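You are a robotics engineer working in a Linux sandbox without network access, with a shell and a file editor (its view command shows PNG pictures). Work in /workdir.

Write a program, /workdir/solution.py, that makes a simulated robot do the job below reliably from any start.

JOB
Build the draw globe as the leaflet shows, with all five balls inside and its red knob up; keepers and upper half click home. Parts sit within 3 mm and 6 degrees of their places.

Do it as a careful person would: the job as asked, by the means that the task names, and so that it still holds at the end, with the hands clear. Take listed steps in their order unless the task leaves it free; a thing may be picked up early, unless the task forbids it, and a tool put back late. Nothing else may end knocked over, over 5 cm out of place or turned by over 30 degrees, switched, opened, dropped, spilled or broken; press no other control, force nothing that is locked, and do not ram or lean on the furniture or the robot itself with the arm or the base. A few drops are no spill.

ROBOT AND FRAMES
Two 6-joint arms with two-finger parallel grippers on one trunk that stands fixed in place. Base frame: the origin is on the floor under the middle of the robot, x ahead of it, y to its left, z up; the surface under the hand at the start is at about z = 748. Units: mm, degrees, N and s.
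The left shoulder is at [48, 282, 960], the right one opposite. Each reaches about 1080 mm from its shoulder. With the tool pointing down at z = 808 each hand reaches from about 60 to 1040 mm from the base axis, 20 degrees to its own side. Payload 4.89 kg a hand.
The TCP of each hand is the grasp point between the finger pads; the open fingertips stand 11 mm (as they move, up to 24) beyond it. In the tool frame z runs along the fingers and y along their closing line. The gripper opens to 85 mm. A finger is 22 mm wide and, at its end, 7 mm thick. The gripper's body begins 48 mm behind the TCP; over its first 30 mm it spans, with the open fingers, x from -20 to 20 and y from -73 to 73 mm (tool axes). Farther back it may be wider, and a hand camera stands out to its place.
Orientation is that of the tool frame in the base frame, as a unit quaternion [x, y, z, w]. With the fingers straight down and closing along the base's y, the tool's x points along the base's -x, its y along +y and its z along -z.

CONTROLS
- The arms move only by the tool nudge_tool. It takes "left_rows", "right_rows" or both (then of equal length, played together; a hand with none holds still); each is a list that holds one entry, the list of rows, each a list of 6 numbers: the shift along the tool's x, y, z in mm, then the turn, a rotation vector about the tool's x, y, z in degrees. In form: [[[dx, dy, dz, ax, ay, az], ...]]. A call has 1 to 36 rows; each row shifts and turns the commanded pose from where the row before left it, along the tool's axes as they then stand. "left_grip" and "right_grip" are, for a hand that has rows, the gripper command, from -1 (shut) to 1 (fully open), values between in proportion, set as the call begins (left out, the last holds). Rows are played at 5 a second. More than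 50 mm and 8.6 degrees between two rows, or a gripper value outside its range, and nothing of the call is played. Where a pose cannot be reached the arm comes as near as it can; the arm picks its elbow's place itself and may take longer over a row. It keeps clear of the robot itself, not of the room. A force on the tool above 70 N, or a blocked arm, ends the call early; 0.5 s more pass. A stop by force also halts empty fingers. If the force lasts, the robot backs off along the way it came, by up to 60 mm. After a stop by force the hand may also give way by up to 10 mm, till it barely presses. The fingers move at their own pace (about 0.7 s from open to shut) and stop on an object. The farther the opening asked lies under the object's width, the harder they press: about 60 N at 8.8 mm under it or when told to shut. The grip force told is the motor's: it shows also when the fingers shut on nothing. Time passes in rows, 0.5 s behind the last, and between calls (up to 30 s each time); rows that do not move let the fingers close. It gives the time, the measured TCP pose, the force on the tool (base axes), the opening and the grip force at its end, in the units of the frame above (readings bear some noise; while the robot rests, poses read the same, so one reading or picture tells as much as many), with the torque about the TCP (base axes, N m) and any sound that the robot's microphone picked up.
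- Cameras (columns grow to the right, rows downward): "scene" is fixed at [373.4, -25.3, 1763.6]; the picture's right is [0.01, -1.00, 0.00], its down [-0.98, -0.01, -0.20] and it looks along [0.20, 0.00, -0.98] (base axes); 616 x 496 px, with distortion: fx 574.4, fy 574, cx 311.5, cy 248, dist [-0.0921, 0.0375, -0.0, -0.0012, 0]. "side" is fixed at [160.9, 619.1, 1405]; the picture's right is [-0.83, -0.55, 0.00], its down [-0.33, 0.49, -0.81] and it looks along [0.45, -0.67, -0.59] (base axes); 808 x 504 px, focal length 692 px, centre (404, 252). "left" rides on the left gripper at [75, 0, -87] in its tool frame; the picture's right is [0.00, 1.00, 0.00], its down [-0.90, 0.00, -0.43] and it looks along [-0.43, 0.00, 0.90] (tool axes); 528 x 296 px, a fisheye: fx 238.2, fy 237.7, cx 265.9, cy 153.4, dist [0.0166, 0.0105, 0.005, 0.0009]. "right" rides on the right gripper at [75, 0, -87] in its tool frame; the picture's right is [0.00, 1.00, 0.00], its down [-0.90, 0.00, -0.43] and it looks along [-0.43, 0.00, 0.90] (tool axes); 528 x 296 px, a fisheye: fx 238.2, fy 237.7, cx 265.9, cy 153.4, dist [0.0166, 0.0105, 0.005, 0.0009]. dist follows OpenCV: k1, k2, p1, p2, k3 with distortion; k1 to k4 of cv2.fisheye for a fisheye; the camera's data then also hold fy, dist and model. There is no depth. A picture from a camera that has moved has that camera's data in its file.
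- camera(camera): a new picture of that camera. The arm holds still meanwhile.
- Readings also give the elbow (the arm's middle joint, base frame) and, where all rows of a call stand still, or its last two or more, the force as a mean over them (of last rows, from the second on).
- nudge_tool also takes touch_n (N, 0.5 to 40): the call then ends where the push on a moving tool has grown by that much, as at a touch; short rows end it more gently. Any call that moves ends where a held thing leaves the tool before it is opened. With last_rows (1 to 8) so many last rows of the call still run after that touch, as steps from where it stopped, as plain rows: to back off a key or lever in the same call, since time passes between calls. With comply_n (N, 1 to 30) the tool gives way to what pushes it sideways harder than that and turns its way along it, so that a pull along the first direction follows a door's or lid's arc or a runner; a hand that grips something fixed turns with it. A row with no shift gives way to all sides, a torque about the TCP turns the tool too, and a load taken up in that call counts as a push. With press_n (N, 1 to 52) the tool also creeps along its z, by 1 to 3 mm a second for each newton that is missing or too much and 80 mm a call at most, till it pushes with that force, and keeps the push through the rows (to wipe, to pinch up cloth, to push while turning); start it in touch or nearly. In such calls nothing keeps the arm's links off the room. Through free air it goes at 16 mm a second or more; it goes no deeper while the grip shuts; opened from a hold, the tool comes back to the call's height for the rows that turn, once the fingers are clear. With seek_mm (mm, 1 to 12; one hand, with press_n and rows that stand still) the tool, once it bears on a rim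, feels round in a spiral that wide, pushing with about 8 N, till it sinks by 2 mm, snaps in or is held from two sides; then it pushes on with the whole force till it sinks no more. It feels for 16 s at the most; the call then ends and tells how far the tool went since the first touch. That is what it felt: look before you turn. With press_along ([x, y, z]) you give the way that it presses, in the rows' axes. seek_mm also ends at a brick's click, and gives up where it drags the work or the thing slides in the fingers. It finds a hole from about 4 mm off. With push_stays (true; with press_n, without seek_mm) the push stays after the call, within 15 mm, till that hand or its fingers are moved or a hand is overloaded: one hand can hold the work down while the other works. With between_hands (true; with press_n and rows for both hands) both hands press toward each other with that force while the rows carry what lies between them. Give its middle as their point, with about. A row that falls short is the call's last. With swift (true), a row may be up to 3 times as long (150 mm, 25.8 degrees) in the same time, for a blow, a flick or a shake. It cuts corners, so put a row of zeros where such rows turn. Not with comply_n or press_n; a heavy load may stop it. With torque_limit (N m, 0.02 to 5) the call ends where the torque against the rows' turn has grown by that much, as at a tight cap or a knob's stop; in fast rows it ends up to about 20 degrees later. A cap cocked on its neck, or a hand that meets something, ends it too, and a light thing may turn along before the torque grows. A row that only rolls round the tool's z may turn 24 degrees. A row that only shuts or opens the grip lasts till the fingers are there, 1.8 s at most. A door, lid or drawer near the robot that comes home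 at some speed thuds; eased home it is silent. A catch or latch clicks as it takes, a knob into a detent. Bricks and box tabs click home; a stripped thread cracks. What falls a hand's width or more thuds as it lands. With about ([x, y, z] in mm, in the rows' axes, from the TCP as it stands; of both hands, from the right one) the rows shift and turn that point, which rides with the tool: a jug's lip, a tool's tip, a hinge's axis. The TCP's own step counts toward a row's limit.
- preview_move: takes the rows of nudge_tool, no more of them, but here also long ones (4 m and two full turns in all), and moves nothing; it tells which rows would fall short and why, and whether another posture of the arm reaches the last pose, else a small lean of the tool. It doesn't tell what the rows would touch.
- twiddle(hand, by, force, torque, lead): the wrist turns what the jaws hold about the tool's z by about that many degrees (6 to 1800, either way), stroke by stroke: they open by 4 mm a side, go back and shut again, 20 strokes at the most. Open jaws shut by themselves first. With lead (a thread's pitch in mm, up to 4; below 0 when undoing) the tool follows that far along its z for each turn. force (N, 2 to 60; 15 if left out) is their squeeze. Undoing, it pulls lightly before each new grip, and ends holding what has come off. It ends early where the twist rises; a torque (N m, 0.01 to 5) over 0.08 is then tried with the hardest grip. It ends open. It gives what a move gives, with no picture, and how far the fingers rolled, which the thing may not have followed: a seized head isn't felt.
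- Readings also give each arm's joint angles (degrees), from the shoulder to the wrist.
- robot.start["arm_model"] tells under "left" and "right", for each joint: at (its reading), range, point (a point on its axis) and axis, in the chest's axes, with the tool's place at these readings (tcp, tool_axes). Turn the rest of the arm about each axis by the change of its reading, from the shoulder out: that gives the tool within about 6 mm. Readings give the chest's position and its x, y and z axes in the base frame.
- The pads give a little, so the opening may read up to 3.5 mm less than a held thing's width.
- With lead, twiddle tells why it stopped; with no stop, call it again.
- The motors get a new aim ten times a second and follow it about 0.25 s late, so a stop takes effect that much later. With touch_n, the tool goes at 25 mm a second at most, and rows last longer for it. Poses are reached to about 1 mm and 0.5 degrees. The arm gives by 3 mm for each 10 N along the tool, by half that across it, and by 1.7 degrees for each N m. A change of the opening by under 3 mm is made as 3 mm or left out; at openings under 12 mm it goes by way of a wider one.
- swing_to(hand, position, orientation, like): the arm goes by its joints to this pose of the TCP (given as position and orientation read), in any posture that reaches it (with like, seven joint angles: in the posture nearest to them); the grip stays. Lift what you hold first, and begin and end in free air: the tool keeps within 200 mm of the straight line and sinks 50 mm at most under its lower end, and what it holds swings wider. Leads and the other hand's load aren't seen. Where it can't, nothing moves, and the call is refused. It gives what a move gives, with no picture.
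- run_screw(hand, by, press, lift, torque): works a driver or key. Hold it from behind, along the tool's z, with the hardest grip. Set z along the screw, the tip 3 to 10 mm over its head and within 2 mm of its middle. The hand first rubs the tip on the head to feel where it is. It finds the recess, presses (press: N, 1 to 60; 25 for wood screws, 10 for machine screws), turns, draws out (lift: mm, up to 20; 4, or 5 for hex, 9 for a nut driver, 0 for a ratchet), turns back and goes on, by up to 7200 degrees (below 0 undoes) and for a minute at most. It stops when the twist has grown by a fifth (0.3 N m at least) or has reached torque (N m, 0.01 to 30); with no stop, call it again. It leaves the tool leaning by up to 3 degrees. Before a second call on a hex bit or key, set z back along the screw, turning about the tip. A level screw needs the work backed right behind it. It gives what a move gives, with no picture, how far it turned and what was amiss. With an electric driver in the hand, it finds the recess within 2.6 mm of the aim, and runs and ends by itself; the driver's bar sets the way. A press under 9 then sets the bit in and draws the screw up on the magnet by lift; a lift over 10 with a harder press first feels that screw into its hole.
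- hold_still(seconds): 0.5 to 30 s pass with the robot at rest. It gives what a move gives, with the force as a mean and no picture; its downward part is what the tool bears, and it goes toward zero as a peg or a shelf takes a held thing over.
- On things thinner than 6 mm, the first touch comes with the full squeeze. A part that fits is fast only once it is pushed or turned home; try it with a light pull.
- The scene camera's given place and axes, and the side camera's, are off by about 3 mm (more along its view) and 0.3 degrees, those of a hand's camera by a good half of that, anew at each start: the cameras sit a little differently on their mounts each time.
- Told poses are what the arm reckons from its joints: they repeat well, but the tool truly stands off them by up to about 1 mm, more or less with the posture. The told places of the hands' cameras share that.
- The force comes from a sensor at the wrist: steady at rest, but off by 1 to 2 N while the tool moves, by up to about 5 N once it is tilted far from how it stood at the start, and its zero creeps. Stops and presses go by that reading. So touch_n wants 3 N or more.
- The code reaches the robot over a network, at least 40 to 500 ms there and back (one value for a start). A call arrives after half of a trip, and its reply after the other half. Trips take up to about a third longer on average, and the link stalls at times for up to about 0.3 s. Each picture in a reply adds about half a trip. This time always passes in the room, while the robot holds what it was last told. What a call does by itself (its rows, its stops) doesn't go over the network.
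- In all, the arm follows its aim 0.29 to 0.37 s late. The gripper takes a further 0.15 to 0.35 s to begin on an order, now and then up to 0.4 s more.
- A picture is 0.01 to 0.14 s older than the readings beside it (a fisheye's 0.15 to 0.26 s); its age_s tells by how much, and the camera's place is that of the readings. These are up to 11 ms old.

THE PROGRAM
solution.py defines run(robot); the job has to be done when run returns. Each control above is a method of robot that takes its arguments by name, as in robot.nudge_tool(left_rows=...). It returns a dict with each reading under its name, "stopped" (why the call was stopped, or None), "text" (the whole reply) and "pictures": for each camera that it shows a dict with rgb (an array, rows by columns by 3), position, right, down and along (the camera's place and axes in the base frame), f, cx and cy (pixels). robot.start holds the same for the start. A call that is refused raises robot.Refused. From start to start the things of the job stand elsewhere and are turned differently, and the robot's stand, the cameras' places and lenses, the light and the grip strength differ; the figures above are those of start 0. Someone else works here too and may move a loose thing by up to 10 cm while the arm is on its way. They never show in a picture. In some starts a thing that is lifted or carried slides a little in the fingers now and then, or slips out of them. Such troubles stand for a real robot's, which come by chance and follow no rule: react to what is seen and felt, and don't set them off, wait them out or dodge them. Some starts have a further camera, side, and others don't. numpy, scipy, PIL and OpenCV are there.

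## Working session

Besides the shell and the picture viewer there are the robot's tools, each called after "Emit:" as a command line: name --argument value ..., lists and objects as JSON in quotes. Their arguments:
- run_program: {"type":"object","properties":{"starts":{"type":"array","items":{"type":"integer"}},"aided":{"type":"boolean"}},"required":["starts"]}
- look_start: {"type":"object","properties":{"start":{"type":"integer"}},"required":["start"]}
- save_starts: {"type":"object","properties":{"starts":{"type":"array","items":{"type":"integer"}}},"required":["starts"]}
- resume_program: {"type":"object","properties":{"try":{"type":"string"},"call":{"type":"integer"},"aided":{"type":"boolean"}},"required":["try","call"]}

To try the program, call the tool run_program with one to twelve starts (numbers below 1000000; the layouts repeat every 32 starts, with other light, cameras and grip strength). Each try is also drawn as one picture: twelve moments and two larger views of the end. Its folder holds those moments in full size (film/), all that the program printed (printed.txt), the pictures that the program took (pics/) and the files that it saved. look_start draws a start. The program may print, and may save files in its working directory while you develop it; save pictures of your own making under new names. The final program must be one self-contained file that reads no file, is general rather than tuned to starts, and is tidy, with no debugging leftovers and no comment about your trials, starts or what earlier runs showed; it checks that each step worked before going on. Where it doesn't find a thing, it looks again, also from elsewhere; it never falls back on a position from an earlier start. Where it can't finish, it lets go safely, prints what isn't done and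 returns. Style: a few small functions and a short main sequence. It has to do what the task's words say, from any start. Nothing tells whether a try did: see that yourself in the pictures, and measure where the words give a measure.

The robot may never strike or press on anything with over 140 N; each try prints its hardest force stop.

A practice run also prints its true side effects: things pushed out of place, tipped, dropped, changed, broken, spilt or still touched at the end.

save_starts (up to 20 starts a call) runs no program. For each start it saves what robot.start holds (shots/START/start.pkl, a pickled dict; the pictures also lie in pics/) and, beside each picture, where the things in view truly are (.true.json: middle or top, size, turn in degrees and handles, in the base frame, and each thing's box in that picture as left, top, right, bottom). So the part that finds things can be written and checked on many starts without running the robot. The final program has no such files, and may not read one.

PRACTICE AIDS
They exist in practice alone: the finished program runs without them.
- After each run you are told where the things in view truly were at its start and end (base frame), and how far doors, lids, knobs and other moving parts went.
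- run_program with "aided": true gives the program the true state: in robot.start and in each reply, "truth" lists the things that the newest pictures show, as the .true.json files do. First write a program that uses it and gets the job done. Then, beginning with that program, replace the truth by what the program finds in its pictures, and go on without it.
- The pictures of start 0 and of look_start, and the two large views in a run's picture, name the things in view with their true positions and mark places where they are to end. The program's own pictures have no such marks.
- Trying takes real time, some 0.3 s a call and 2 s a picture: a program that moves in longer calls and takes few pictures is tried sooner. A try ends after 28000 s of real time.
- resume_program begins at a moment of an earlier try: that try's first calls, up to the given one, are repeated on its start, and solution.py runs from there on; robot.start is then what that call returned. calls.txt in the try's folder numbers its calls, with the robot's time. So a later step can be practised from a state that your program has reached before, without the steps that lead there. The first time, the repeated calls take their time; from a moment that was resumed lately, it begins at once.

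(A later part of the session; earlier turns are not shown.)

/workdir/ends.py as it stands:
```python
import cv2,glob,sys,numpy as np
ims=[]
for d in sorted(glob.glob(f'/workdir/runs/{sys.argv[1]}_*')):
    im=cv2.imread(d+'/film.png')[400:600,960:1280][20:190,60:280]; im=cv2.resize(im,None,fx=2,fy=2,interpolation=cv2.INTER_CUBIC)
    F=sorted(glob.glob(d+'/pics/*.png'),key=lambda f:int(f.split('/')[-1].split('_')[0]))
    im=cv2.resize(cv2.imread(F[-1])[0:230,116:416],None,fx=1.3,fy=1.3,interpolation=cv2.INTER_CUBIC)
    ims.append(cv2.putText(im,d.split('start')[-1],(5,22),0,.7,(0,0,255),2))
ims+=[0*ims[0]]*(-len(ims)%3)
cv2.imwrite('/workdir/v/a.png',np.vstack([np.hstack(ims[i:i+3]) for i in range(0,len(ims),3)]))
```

Emit:
run_program --starts '[1062,1063,1064,1065,1066,1067,1068,1069,1070]'

```text
start 1062: the program ran to its end; ended at 1399 s after 494 calls; force stops 0; side effects: none; picture: runs/050_start1062/film.png
truly, at the start (base frame, mm): draw globe base middle [710.0, 77.0, 752.0], turned -87.0 degrees; forked upright middle [802.0, 111.0, 799.0], turned -180.0 degrees; forked upright middle [617.0, 165.0, 799.0], turned 169.0 degrees; lower globe half middle [755.0, 288.0, 779.0], turned -90.0 degrees; number ball middle [578.0, 193.0, 747.0], turned -138.0 degrees; number ball middle [498.0, 92.0, 747.0], turned -167.0 degrees; number ball middle [531.0, -106.0, 755.0], turned -4.0 degrees; number ball middle [800.0, 59.0, 747.0], turned 156.0 degrees; number ball middle [588.0, -35.0, 747.0], turned 90.0 degrees; hand wheel middle [516.0, 166.0, 761.0], turned 17.0 degrees; axle keeper middle [598.0, 262.0, 756.0], turned 26.0 degrees; axle keeper middle [536.0, 366.0, 756.0], turned 65.0 degrees; upper globe half middle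 [637.0, -163.0, 785.0], turned 154.0 degrees; folded blue t-shirt middle [656.0, 558.0, 791.0], turned -90.0 degrees; folded blue t-shirt middle [658.0, 565.0, 771.0], turned -89.0 degrees; thumb nut middle [560.0, -330.0, 756.0], turned -90.0 degrees
truly, at the end (base frame, mm): draw globe base middle [711.0, 77.0, 752.0], turned -87.0 degrees; forked upright middle [708.0, 150.0, 805.0], turned -87.0 degrees; forked upright middle [714.0, 4.0, 805.0], turned -87.0 degrees; lower globe half middle [712.0, 77.0, 825.0], turned -87.0 degrees; number ball middle [716.0, 89.0, 813.0], turned -127.0 degrees; number ball middle [700.0, 69.0, 813.0], turned -87.0 degrees; number ball middle [712.0, 76.0, 819.0], turned 0.0 degrees; number ball middle [701.0, 84.0, 813.0], turned 50.0 degrees; number ball middle [725.0, 77.0, 813.0], turned 161.0 degrees; hand wheel middle [715.0, -15.0, 850.0], turned -87.0 degrees; axle keeper middle [714.0, 4.0, 867.0], turned 93.0 degrees; axle keeper middle [708.0, 150.0, 867.0], turned 91.0 degrees; upper globe half middle [710.0, 77.0, 888.0], turned -176.0 degrees; folded blue t-shirt middle [656.0, 558.0, 791.0], turned -90.0 degrees; bridge bar middle [560.0, -575.0, 754.0], turned -90.0 degrees; folded blue t-shirt middle [658.0, 565.0, 771.0], turned -89.0 degrees
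hand wheel: it does not sit in the fingers as it was taken
The draw globe is built.

start 1063: the program ran to its end; ended at 1358 s after 543 calls; force stops 0; side effects: none; picture: runs/050_start1063/film.png
truly, at the start (base frame, mm): draw globe base middle [690.0, -20.0, 752.0], turned -90.0 degrees; forked upright middle [505.0, 48.0, 799.0], turned -166.0 degrees; forked upright middle [788.0, -34.0, 799.0], turned 95.0 degrees; lower globe half middle [755.0, 188.0, 779.0], turned -90.0 degrees; number ball middle [487.0, -46.0, 747.0], turned -117.0 degrees; number ball middle [740.0, -176.0, 755.0], turned 160.0 degrees; number ball middle [565.0, -98.0, 747.0], turned 131.0 degrees; number ball middle [818.0, -118.0, 747.0], turned -118.0 degrees; number ball middle [661.0, -176.0, 755.0], turned 98.0 degrees; hand wheel middle [575.0, 61.0, 761.0], turned -99.0 degrees; axle keeper middle [603.0, 152.0, 756.0], turned -135.0 degrees; axle keeper middle [600.0, 302.0, 748.0], turned -85.0 degrees; upper globe half middle [630.0, -273.0, 785.0], turned 25.0 degrees; thumb nut middle [560.0, -430.0, 756.0], turned -90.0 degrees; drip catcher middle [630.0, -430.0, 761.0], turned -90.0 degrees; batter funnel middle [755.0, -465.0, 800.0], turned -90.0 degrees
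truly, at the end (base frame, mm): draw globe base middle [690.0, -19.0, 752.0], turned -90.0 degrees; forked upright middle [690.0, 54.0, 805.0], turned -90.0 degrees; forked upright middle [690.0, -92.0, 805.0], turned 90.0 degrees; lower globe half middle [689.0, -19.0, 825.0], turned -90.0 degrees; number ball middle [698.0, -29.0, 813.0], turned -145.0 degrees; number ball middle [699.0, -14.0, 813.0], turned 160.0 degrees; number ball middle [676.0, -17.0, 813.0], turned 116.0 degrees; number ball middle [683.0, -31.0, 813.0], turned -101.0 degrees; number ball middle [687.0, -6.0, 813.0], turned -3.0 degrees; hand wheel middle [689.0, -111.0, 850.0], turned -91.0 degrees; axle keeper middle [690.0, 54.0, 867.0], turned 88.0 degrees; axle keeper middle [690.0, -92.0, 867.0], turned 90.0 degrees; upper globe half middle [690.0, -19.0, 888.0], turned 65.0 degrees; thumb nut middle [560.0, -505.0, 756.0], turned -90.0 degrees; folded blue t-shirt middle [656.0, 458.0, 791.0], turned -90.0 degrees; thumb nut middle [560.0, -430.0, 756.0], turned -90.0 degrees
keeper: it slipped out of the fingers
The draw globe is built.

start 1064: the program ran to its end; ended at 1125 s after 459 calls; force stops 0; side effects: none; picture: runs/050_start1064/film.png
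truly, at the start (base frame, mm): draw globe base middle [690.0, 30.0, 752.0], turned -90.0 degrees; forked upright middle [654.0, 187.0, 807.0], turned 34.0 degrees; forked upright middle [594.0, 105.0, 799.0], turned 130.0 degrees; lower globe half middle [755.0, 238.0, 779.0], turned -90.0 degrees; number ball middle [588.0, -62.0, 747.0], turned -112.0 degrees; number ball middle [539.0, 113.0, 747.0], turned 35.0 degrees; number ball middle [497.0, -295.0, 747.0], turned 155.0 degrees; number ball middle [806.0, -16.0, 747.0], turned 38.0 degrees; number ball middle [506.0, -252.0, 747.0], turned 122.0 degrees; hand wheel middle [803.0, -49.0, 761.0], turned 87.0 degrees; axle keeper middle [507.0, -36.0, 748.0], turned 47.0 degrees; axle keeper middle [556.0, -73.0, 750.0], turned 62.0 degrees; upper globe half middle [720.0, -210.0, 785.0], turned 129.0 degrees; thumb nut middle [560.0, -380.0, 756.0], turned -90.0 degrees; drip catcher middle [630.0, -380.0, 761.0], turned -90.0 degrees; thumb nut middle [560.0, -455.0, 756.0], turned -90.0 degrees
truly, at the end (base frame, mm): draw globe base middle [689.0, 30.0, 752.0], turned -90.0 degrees; forked upright middle [689.0, 103.0, 805.0], turned 90.0 degrees; forked upright middle [689.0, -43.0, 805.0], turned 90.0 degrees; lower globe half middle [689.0, 30.0, 825.0], turned -90.0 degrees; number ball middle [676.0, 30.0, 813.0], turned -176.0 degrees; number ball middle [685.0, 18.0, 813.0], turned 16.0 degrees; number ball middle [686.0, 42.0, 813.0], turned 73.0 degrees; number ball middle [699.0, 22.0, 813.0], turned -57.0 degrees; number ball middle [700.0, 37.0, 813.0], turned 137.0 degrees; hand wheel middle [689.0, -62.0, 850.0], turned 90.0 degrees; axle keeper middle [689.0, -43.0, 867.0], turned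 -90.0 degrees; axle keeper middle [689.0, 103.0, 867.0], turned 89.0 degrees; upper globe half middle [690.0, 30.0, 888.0], turned 130.0 degrees; folded blue t-shirt middle [656.0, 508.0, 791.0], turned -90.0 degrees; bridge bar middle [560.0, -625.0, 754.0], turned -90.0 degrees; thumb nut middle [560.0, -455.0, 756.0], turned -90.0 degrees
The draw globe is built.

start 1065: the program ran to its end; ended at 1396 s after 553 calls; force stops 0; side effects: none; picture: runs/050_start1065/film.png
truly, at the start (base frame, mm): draw globe base middle [590.0, 30.0, 752.0], turned -90.0 degrees; forked upright middle [681.0, 46.0, 799.0], turned 134.0 degrees; forked upright middle [473.0, 109.0, 799.0], turned 153.0 degrees; lower globe half middle [655.0, 238.0, 779.0], turned -90.0 degrees; number ball middle [456.0, 7.0, 751.0], turned -124.0 degrees; number ball middle [396.0, 7.0, 747.0], turned -113.0 degrees; number ball middle [719.0, -30.0, 747.0], turned -52.0 degrees; number ball middle [549.0, -289.0, 747.0], turned -102.0 degrees; number ball middle [421.0, -277.0, 747.0], turned -30.0 degrees; hand wheel middle [434.0, -52.0, 761.0], turned -103.0 degrees; axle keeper middle [762.0, 287.0, 748.0], turned 157.0 degrees; axle keeper middle [422.0, 224.0, 755.0], turned -180.0 degrees; upper globe half middle [583.0, -161.0, 785.0], turned -11.0 degrees; batter funnel middle [655.0, -415.0, 800.0], turned -90.0 degrees; drip catcher middle [530.0, -380.0, 761.0], turned -90.0 degrees; thumb nut middle [460.0, -380.0, 756.0], turned -90.0 degrees
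truly, at the end (base frame, mm): draw globe base middle [590.0, 31.0, 752.0], turned -90.0 degrees; forked upright middle [590.0, 104.0, 805.0], turned 90.0 degrees; forked upright middle [590.0, -43.0, 805.0], turned 90.0 degrees; lower globe half middle [590.0, 31.0, 825.0], turned -90.0 degrees; number ball middle [597.0, 18.0, 814.0], turned 38.0 degrees; number ball middle [582.0, 20.0, 813.0], turned -170.0 degrees; number ball middle [577.0, 34.0, 813.0], turned -84.0 degrees; number ball middle [588.0, 44.0, 813.0], turned 29.0 degrees; number ball middle [591.0, 31.0, 819.0], turned -70.0 degrees; hand wheel middle [590.0, -61.0, 850.0], turned -90.0 degrees; axle keeper middle [590.0, -43.0, 867.0], turned -90.0 degrees; axle keeper middle [590.0, 104.0, 867.0], turned 90.0 degrees; upper globe half middle [590.0, 31.0, 888.0], turned -5.0 degrees; folded blue t-shirt middle [556.0, 508.0, 791.0], turned -90.0 degrees; folded blue t-shirt middle [558.0, 515.0, 771.0], turned -89.0 degrees; bridge bar middle [460.0, -625.0, 754.0], turned -90.0 degrees
upright: the fingers met something
seating the wheel: it is not seen in its place
seating the wheel: it is not seen in its place
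The draw globe is built.

start 1066: the program ran to its end; ended at 1064 s after 453 calls; force stops 0; side effects: none; picture: runs/050_start1066/film.png
truly, at the start (base frame, mm): draw globe base middle [708.0, -41.0, 752.0], turned 2.0 degrees; forked upright middle [594.0, 81.0, 807.0], turned -8.0 degrees; forked upright middle [570.0, 12.0, 799.0], turned -169.0 degrees; lower globe half middle [755.0, 138.0, 779.0], turned -90.0 degrees; number ball middle [847.0, -325.0, 747.0], turned 176.0 degrees; number ball middle [517.0, -332.0, 747.0], turned 140.0 degrees; number ball middle [532.0, -198.0, 755.0], turned 159.0 degrees; number ball middle [509.0, -239.0, 747.0], turned 63.0 degrees; number ball middle [618.0, -138.0, 747.0], turned 12.0 degrees; hand wheel middle [558.0, -143.0, 761.0], turned -19.0 degrees; axle keeper middle [519.0, 5.0, 748.0], turned 55.0 degrees; axle keeper middle [589.0, 245.0, 748.0], turned 41.0 degrees; upper globe half middle [728.0, -205.0, 785.0], turned -164.0 degrees; thumb nut middle [560.0, -480.0, 756.0], turned -90.0 degrees; drip catcher middle [630.0, -480.0, 761.0], turned -90.0 degrees; folded blue t-shirt middle [656.0, 408.0, 791.0], turned -90.0 degrees
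truly, at the end (base frame, mm): draw globe base middle [709.0, -41.0, 752.0], turned 3.0 degrees; forked upright middle [636.0, -44.0, 805.0], turned 3.0 degrees; forked upright middle [782.0, -37.0, 805.0], turned -177.0 degrees; lower globe half middle [709.0, -40.0, 825.0], turned 2.0 degrees; number ball middle [711.0, -40.0, 813.0], turned 174.0 degrees; number ball middle [707.0, -50.0, 824.0], turned 151.0 degrees; number ball middle [698.0, -46.0, 813.0], turned 116.0 degrees; number ball middle [718.0, -54.0, 814.0], turned -66.0 degrees; number ball middle [708.0, -26.0, 814.0], turned -61.0 degrees; hand wheel middle [801.0, -37.0, 850.0], turned 2.0 degrees; axle keeper middle [636.0, -44.0, 867.0], turned -178.0 degrees; axle keeper middle [782.0, -37.0, 867.0], turned -176.0 degrees; upper globe half middle [709.0, -41.0, 888.0], turned -117.0 degrees; thumb nut middle [560.0, -555.0, 756.0], turned -90.0 degrees; thumb nut middle [560.0, -480.0, 756.0], turned -90.0 degrees; folded blue t-shirt middle [656.0, 408.0, 791.0], turned -90.0 degrees
upright: it slid in the fingers
The draw globe is built.

start 1067: the program ran to its end; ended at 1698 s after 624 calls; force stops 0; side effects: none; picture: runs/050_start1067/film.png
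truly, at the start (base frame, mm): draw globe base middle [686.0, 27.0, 752.0], turned -92.0 degrees; forked upright middle [511.0, 243.0, 799.0], turned -74.0 degrees; forked upright middle [586.0, 194.0, 807.0], turned -176.0 degrees; lower globe half middle [755.0, 238.0, 779.0], turned -90.0 degrees; number ball middle [783.0, -279.0, 747.0], turned 30.0 degrees; number ball middle [536.0, -204.0, 755.0], turned -35.0 degrees; number ball middle [776.0, -64.0, 747.0], turned -134.0 degrees; number ball middle [800.0, 112.0, 747.0], turned 169.0 degrees; number ball middle [568.0, -19.0, 747.0], turned -179.0 degrees; hand wheel middle [513.0, 105.0, 761.0], turned -138.0 degrees; axle keeper middle [635.0, 373.0, 748.0], turned 58.0 degrees; axle keeper middle [676.0, 241.0, 756.0], turned -33.0 degrees; upper globe half middle [674.0, -199.0, 786.0], turned 97.0 degrees; batter funnel middle [755.0, -415.0, 800.0], turned -90.0 degrees; drip catcher middle [630.0, -380.0, 761.0], turned -90.0 degrees; thumb nut middle [560.0, -380.0, 756.0], turned -90.0 degrees
truly, at the end (base frame, mm): draw globe base middle [686.0, 26.0, 752.0], turned -92.0 degrees; forked upright middle [684.0, -47.0, 805.0], turned -92.0 degrees; forked upright middle [688.0, 100.0, 805.0], turned -92.0 degrees; lower globe half middle [686.0, 27.0, 825.0], turned -92.0 degrees; number ball middle [699.0, 27.0, 813.0], turned 40.0 degrees; number ball middle [683.0, 25.0, 813.0], turned 9.0 degrees; number ball middle [693.0, 13.0, 814.0], turned -142.0 degrees; number ball middle [690.0, 39.0, 813.0], turned 120.0 degrees; number ball middle [672.0, 35.0, 815.0], turned 45.0 degrees; hand wheel middle [684.0, -65.0, 850.0], turned 89.0 degrees; axle keeper middle [688.0, 100.0, 867.0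], turned 88.0 degrees; axle keeper middle [684.0, -47.0, 867.0], turned 88.0 degrees; upper globe half middle [687.0, 27.0, 887.0], turned 89.0 degrees; folded blue t-shirt middle [656.0, 508.0, 791.0], turned -90.0 degrees; bridge bar middle [560.0, -625.0, 754.0], turned -90.0 degrees; thumb nut middle [560.0, -455.0, 756.0], turned -90.0 degrees
hand wheel: it slipped out of the fingers
hand wheel: it is not where it was
The draw globe is built.

start 1068: the program ran to its end; ended at 1425 s after 529 calls; force stops 0; side effects: none; picture: runs/050_start1068/film.png
truly, at the start (base frame, mm): draw globe base middle [640.0, 30.0, 752.0], turned -90.0 degrees; forked upright middle [529.0, 109.0, 799.0], turned 58.0 degrees; forked upright middle [453.0, -35.0, 799.0], turned 100.0 degrees; lower globe half middle [705.0, 238.0, 779.0], turned -90.0 degrees; number ball middle [532.0, -220.0, 755.0], turned 66.0 degrees; number ball middle [526.0, -11.0, 747.0], turned -168.0 degrees; number ball middle [451.0, -273.0, 747.0], turned 34.0 degrees; number ball middle [505.0, -21.0, 747.0], turned -41.0 degrees; number ball middle [740.0, 12.0, 747.0], turned 52.0 degrees; hand wheel middle [749.0, 99.0, 761.0], turned -179.0 degrees; axle keeper middle [531.0, 355.0, 748.0], turned 59.0 degrees; axle keeper middle [461.0, 97.0, 748.0], turned -142.0 degrees; upper globe half middle [706.0, -158.0, 785.0], turned -165.0 degrees; batter funnel middle [705.0, -415.0, 800.0], turned -90.0 degrees; drip catcher middle [580.0, -380.0, 761.0], turned -90.0 degrees; thumb nut middle [510.0, -380.0, 756.0], turned -90.0 degrees
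truly, at the end (base frame, mm): draw globe base middle [640.0, 30.0, 752.0], turned -90.0 degrees; forked upright middle [640.0, 103.0, 805.0], turned 90.0 degrees; forked upright middle [640.0, -43.0, 805.0], turned 90.0 degrees; lower globe half middle [639.0, 30.0, 825.0], turned -90.0 degrees; number ball middle [633.0, 43.0, 813.0], turned -132.0 degrees; number ball middle [638.0, 17.0, 813.0], turned -39.0 degrees; number ball middle [651.0, 25.0, 813.0], turned -13.0 degrees; number ball middle [648.0, 40.0, 813.0], turned -90.0 degrees; number ball middle [628.0, 29.0, 813.0], turned -164.0 degrees; hand wheel middle [640.0, -62.0, 850.0], turned 90.0 degrees; axle keeper middle [640.0, 103.0, 867.0], turned 90.0 degrees; axle keeper middle [640.0, -43.0, 867.0], turned 90.0 degrees; upper globe half middle [641.0, 30.0, 887.0], turned 179.0 degrees; folded blue t-shirt middle [606.0, 508.0, 791.0], turned -90.0 degrees; folded blue t-shirt middle [608.0, 515.0, 771.0], turned -89.0 degrees; bridge bar middle [510.0, -625.0, 754.0], turned -90.0 degrees
hand wheel: it slipped out of the fingers
seating the wheel: it is not seen in its place
seating the wheel: it is not seen in its place
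The draw globe is built.

start 1069: the program ran to its end; ended at 1756 s after 582 calls; force stops 0; side effects: none; picture: runs/050_start1069/film.png
truly, at the start (base frame, mm): draw globe base middle [690.0, 130.0, 752.0], turned -90.0 degrees; forked upright middle [579.0, 412.0, 807.0], turned -40.0 degrees; forked upright middle [542.0, 301.0, 807.0], turned 163.0 degrees; lower globe half middle [755.0, 338.0, 779.0], turned -90.0 degrees; number ball middle [581.0, -82.0, 755.0], turned -114.0 degrees; number ball middle [608.0, 218.0, 747.0], turned -45.0 degrees; number ball middle [518.0, 75.0, 747.0], turned 177.0 degrees; number ball middle [600.0, -14.0, 755.0], turned 5.0 degrees; number ball middle [731.0, -163.0, 755.0], turned -30.0 degrees; hand wheel middle [568.0, 66.0, 761.0], turned 4.0 degrees; axle keeper middle [659.0, 358.0, 756.0], turned 147.0 degrees; axle keeper middle [610.0, 106.0, 748.0], turned 172.0 degrees; upper globe half middle [715.0, -76.0, 785.0], turned -3.0 degrees; folded blue t-shirt middle [656.0, 608.0, 791.0], turned -90.0 degrees; folded blue t-shirt middle [658.0, 615.0, 771.0], turned -89.0 degrees; thumb nut middle [560.0, -280.0, 756.0], turned -90.0 degrees
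truly, at the end (base frame, mm): draw globe base middle [689.0, 128.0, 752.0], turned -90.0 degrees; forked upright middle [689.0, 55.0, 805.0], turned -90.0 degrees; forked upright middle [689.0, 201.0, 805.0], turned 90.0 degrees; lower globe half middle [689.0, 128.0, 825.0], turned -90.0 degrees; number ball middle [677.0, 135.0, 813.0], turned -153.0 degrees; number ball middle [700.0, 130.0, 813.0], turned -31.0 degrees; number ball middle [679.0, 120.0, 813.0], turned -52.0 degrees; number ball middle [691.0, 142.0, 813.0], turned 64.0 degrees; number ball middle [693.0, 116.0, 813.0], turned 79.0 degrees; hand wheel middle [690.0, 37.0, 850.0], turned -90.0 degrees; axle keeper middle [689.0, 201.0, 867.0], turned 90.0 degrees; axle keeper middle [689.0, 55.0, 867.0], turned -89.0 degrees; upper globe half middle [689.0, 128.0, 888.0], turned -5.0 degrees; folded blue t-shirt middle [656.0, 608.0, 791.0], turned -90.0 degrees; bridge bar middle [560.0, -525.0, 754.0], turned -90.0 degrees; folded blue t-shirt middle [658.0, 615.0, 771.0], turned -89.0 degrees
keeper: there is no room to grasp it
keeper: there is no room to grasp it
keeper: there is no room to grasp it
keeper: there is no room to grasp it
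keeper: there is no room to grasp it
keeper: there is no room to grasp it
upper half: it slipped out of the fingers
The draw globe is built.

start 1070: the program ran to its end; ended at 1215 s after 492 calls; force stops 0; side effects: none; picture: runs/050_start1070/film.png
truly, at the start (base frame, mm): draw globe base middle [715.0, -24.0, 752.0], turned 95.0 degrees; forked upright middle [781.0, -371.0, 778.0], turned -91.0 degrees; forked upright middle [832.0, -258.0, 807.0], turned 150.0 degrees; lower globe half middle [645.0, -238.0, 779.0], turned 90.0 degrees; number ball middle [558.0, 244.0, 747.0], turned -56.0 degrees; number ball middle [772.0, 125.0, 755.0], turned 77.0 degrees; number ball middle [674.0, 114.0, 755.0], turned 56.0 degrees; number ball middle [863.0, 257.0, 755.0], turned 172.0 degrees; number ball middle [907.0, 185.0, 747.0], turned -79.0 degrees; hand wheel middle [868.0, -134.0, 761.0], turned -162.0 degrees; axle keeper middle [741.0, -363.0, 748.0], turned 92.0 degrees; axle keeper middle [855.0, 52.0, 748.0], turned -96.0 degrees; upper globe half middle [640.0, 195.0, 785.0], turned 90.0 degrees; draw globe leaflet middle [459.0, -30.0, 873.0], turned 90.0 degrees; batter funnel middle [645.0, 415.0, 800.0], turned 90.0 degrees; drip catcher middle [770.0, 380.0, 761.0], turned 90.0 degrees
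truly, at the end (base frame, mm): draw globe base middle [715.0, -25.0, 752.0], turned 95.0 degrees; forked upright middle [708.0, 48.0, 805.0], turned 95.0 degrees; forked upright middle [721.0, -98.0, 805.0], turned 95.0 degrees; lower globe half middle [714.0, -24.0, 825.0], turned 95.0 degrees; number ball middle [707.0, -10.0, 815.0], turned -24.0 degrees; number ball middle [728.0, -31.0, 814.0], turned 94.0 degrees; number ball middle [716.0, -22.0, 813.0], turned -40.0 degrees; number ball middle [701.0, -24.0, 813.0], turned 180.0 degrees; number ball middle [708.0, -37.0, 813.0], turned -130.0 degrees; hand wheel middle [706.0, 67.0, 850.0], turned -86.0 degrees; axle keeper middle [721.0, -98.0, 867.0], turned -85.0 degrees; axle keeper middle [708.0, 48.0, 867.0], turned 94.0 degrees; upper globe half middle [714.0, -25.0, 888.0], turned 49.0 degrees; batter dispenser leaflet middle [459.0, 625.0, 873.0], turned 90.0 degrees; batter funnel middle [645.0, 415.0, 800.0], turned 90.0 degrees; square post middle [620.0, 795.0, 829.0], turned 90.0 degrees
keeper: it slipped out of the fingers
ball: the fingers met something
The draw globe is built.
```

```bash
cd /workdir && python ends.py 050; cat sq.py cl.py; ls runs/050_start1069 | head
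```

```text
"""sq.py RUN n[:x,y,r] ... : the program's pictures side by side"""
import cv2,glob,sys,numpy as np,json
ims=[]
for a in sys.argv[1:]:
    if '_start' in a: d=f'/workdir/runs/{a}'; continue
    n,_,z=a.partition(':'); F=sorted(glob.glob(d+'/pics/*.png'),key=lambda f:int(f.split('/')[-1].split('_')[0]))
    f=F[int(n)] if int(n)<0 else min(F,key=lambda f:abs(int(f.split('/')[-1].split('_')[0])-int(n))); im=cv2.imread(f)
    if z:
        x,y,r=map(int,z.split(',')); im=cv2.resize(np.pad(im,((200,200),(200,200),(0,0)))[y+200-r*296//528:y+200+r*296//528,x+200-r:x+200+r],(528,296),interpolation=cv2.INTER_CUBIC)
    ims.append(cv2.putText(im,d.split('start')[-1]+' '+f.split('/')[-1][:-4],(5,22),0,.6,(0,0,255),2))
ims+=[0*ims[0]]*(len(ims)%2)
cv2.imwrite('/workdir/v/a.png',np.vstack([np.hstack(ims[i:i+2]) for i in range(0,len(ims),2)]))
"""cl.py RUN_startN from to : calls with durations and camera places"""
import sys,json,glob,numpy as np
d='/workdir/runs/'+sys.argv[1]; L=[l.split() for l in open(d+'/calls.txt')]; t=0; out=[]
for l in L:
    n=int(l[0]); dt=float(l[1])-t; t=float(l[1])
    if int(sys.argv[2])<=n<=int(sys.argv[3]):
        f=glob.glob(f'{d}/pics/{n:03d}_*.json')
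        out.append(f"{n}:{f[0].split('_')[-1][0].upper()}{np.round(json.load(open(f[0]))['position']).astype(int).tolist()}".replace(' ','') if f else f'{dt:.0f}s')
print(*out)
calls.txt
film
film.png
pics
printed.txt
solution.py
```

View /workdir/v/a.png

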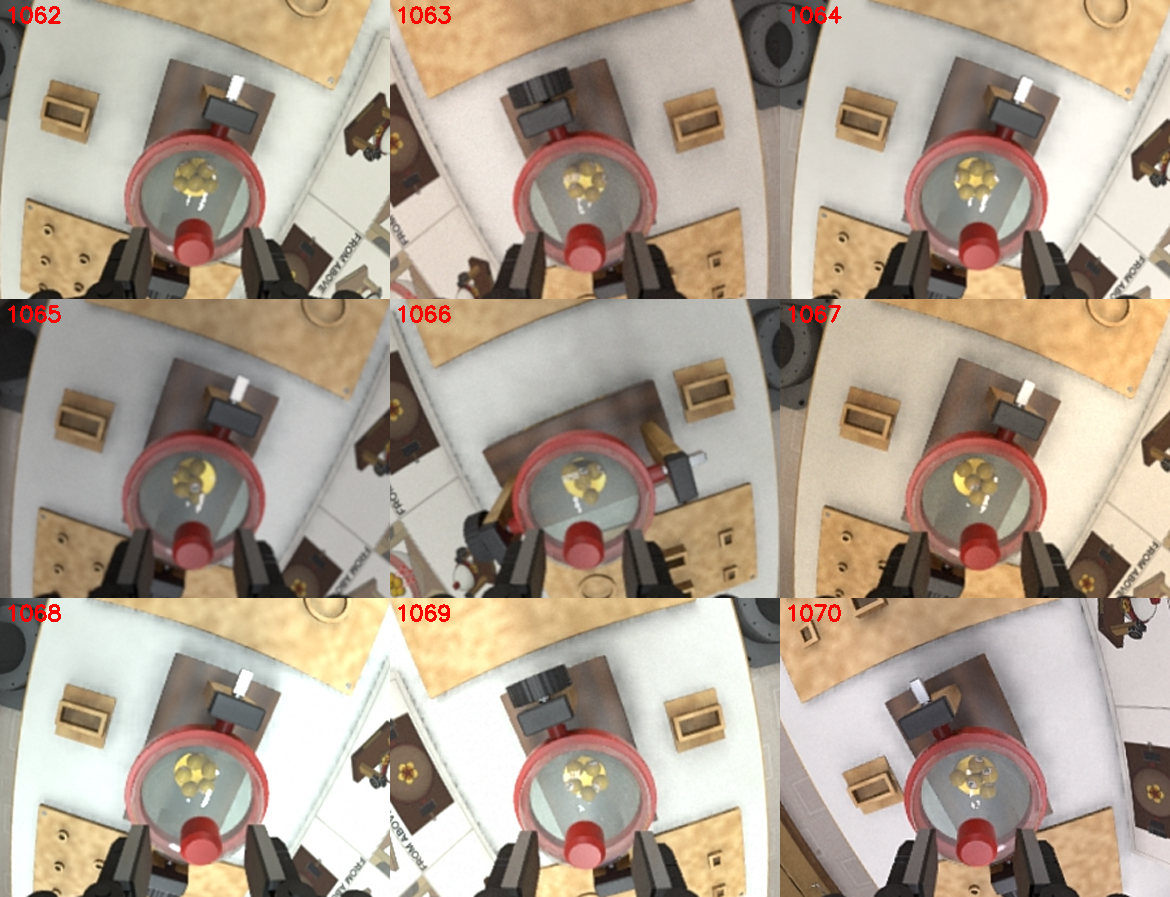

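```bash
cd /workdir && python cl.py 050_start1069 130 330
```

```text
6s 0s 132:L[654,32,1030] 0s 134:L[655,226,1030] 0s 4s 137:L[774,236,1018] 19s 139:L[652,339,1017] 4s 141:L[774,441,1018] 4s 0s 20s 145:L[668,364,946] 4s 0s 4s 149:L[669,364,912] 20s 0s 152:L[602,154,1014] 0s 4s 0s 21s 0s 5s 159:L[653,32,1066] 4s 161:L[653,226,1067] 20s 0s 164:L[628,5,964] 0s 166:L[508,106,964] 0s 168:L[603,209,964] 0s 5s 171:L[628,4,964] 4s 173:L[507,107,964] 5s 175:L[602,209,964] 0s 2s 178:L[629,5,964] 2s 180:L[507,106,965] 2s 182:L[602,210,964] 1s 4s 185:L[629,5,964] 3s 187:L[508,106,964] 4s 189:L[601,210,964] 2s 7s 192:L[628,5,964] 4s 194:L[507,106,964] 5s 196:L[602,209,964] 3s 5s 199:L[629,4,964] 2s 201:L[508,106,964] 2s 203:L[601,210,964] 2s 6s 206:L[630,4,963] 2s 208:L[507,107,965] 2s 210:L[601,209,965] 2s 3s 213:L[511,120,872] 5s 3s 2s 217:L[512,120,836] 2s 5s 0s 6s 0s 11s 2s 6s 0s 5s 0s 4s 230:R[626,-101,968] 10s 4s 233:R[505,-203,968] 2s 235:R[626,-306,967] 2s 2s 238:R[629,-183,918] 4s 5s 0s 242:R[628,-183,884] 0s 4s 245:R[692,-82,952] 8s 6s 0s 2s 3s 2s 0s 2s 3s 1s 5s 2s 3s 1s 260:R[656,224,1068] 3s 262:R[655,30,1068] 5s 0s 4s 0s 267:L[679,257,971] 5s 269:L[556,360,974] 2s 271:L[678,461,972] 2s 0s 2s 7s 0s 2s 4s 2s 2s 3s 8s 283:L[686,250,972] 0s 285:L[564,352,972] 0s 287:L[686,453,971] 0s 4s 290:L[626,286,899] 5s 0s 3s 4s 295:L[629,293,870] 2s 3s 2s 0s 2s 5s 6s 0s 2s 305:L[704,279,974] 0s 307:L[583,381,973] 3s 309:L[705,483,973] 3s 2s 312:L[682,381,926] 3s 6s 0s 6s 317:L[684,381,890] 11s 2s 320:L[688,337,919] 5s 0s 2s 3s 4s 2s 3s 328:L[653,32,1066] 6s 330:L[654,226,1066]
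```

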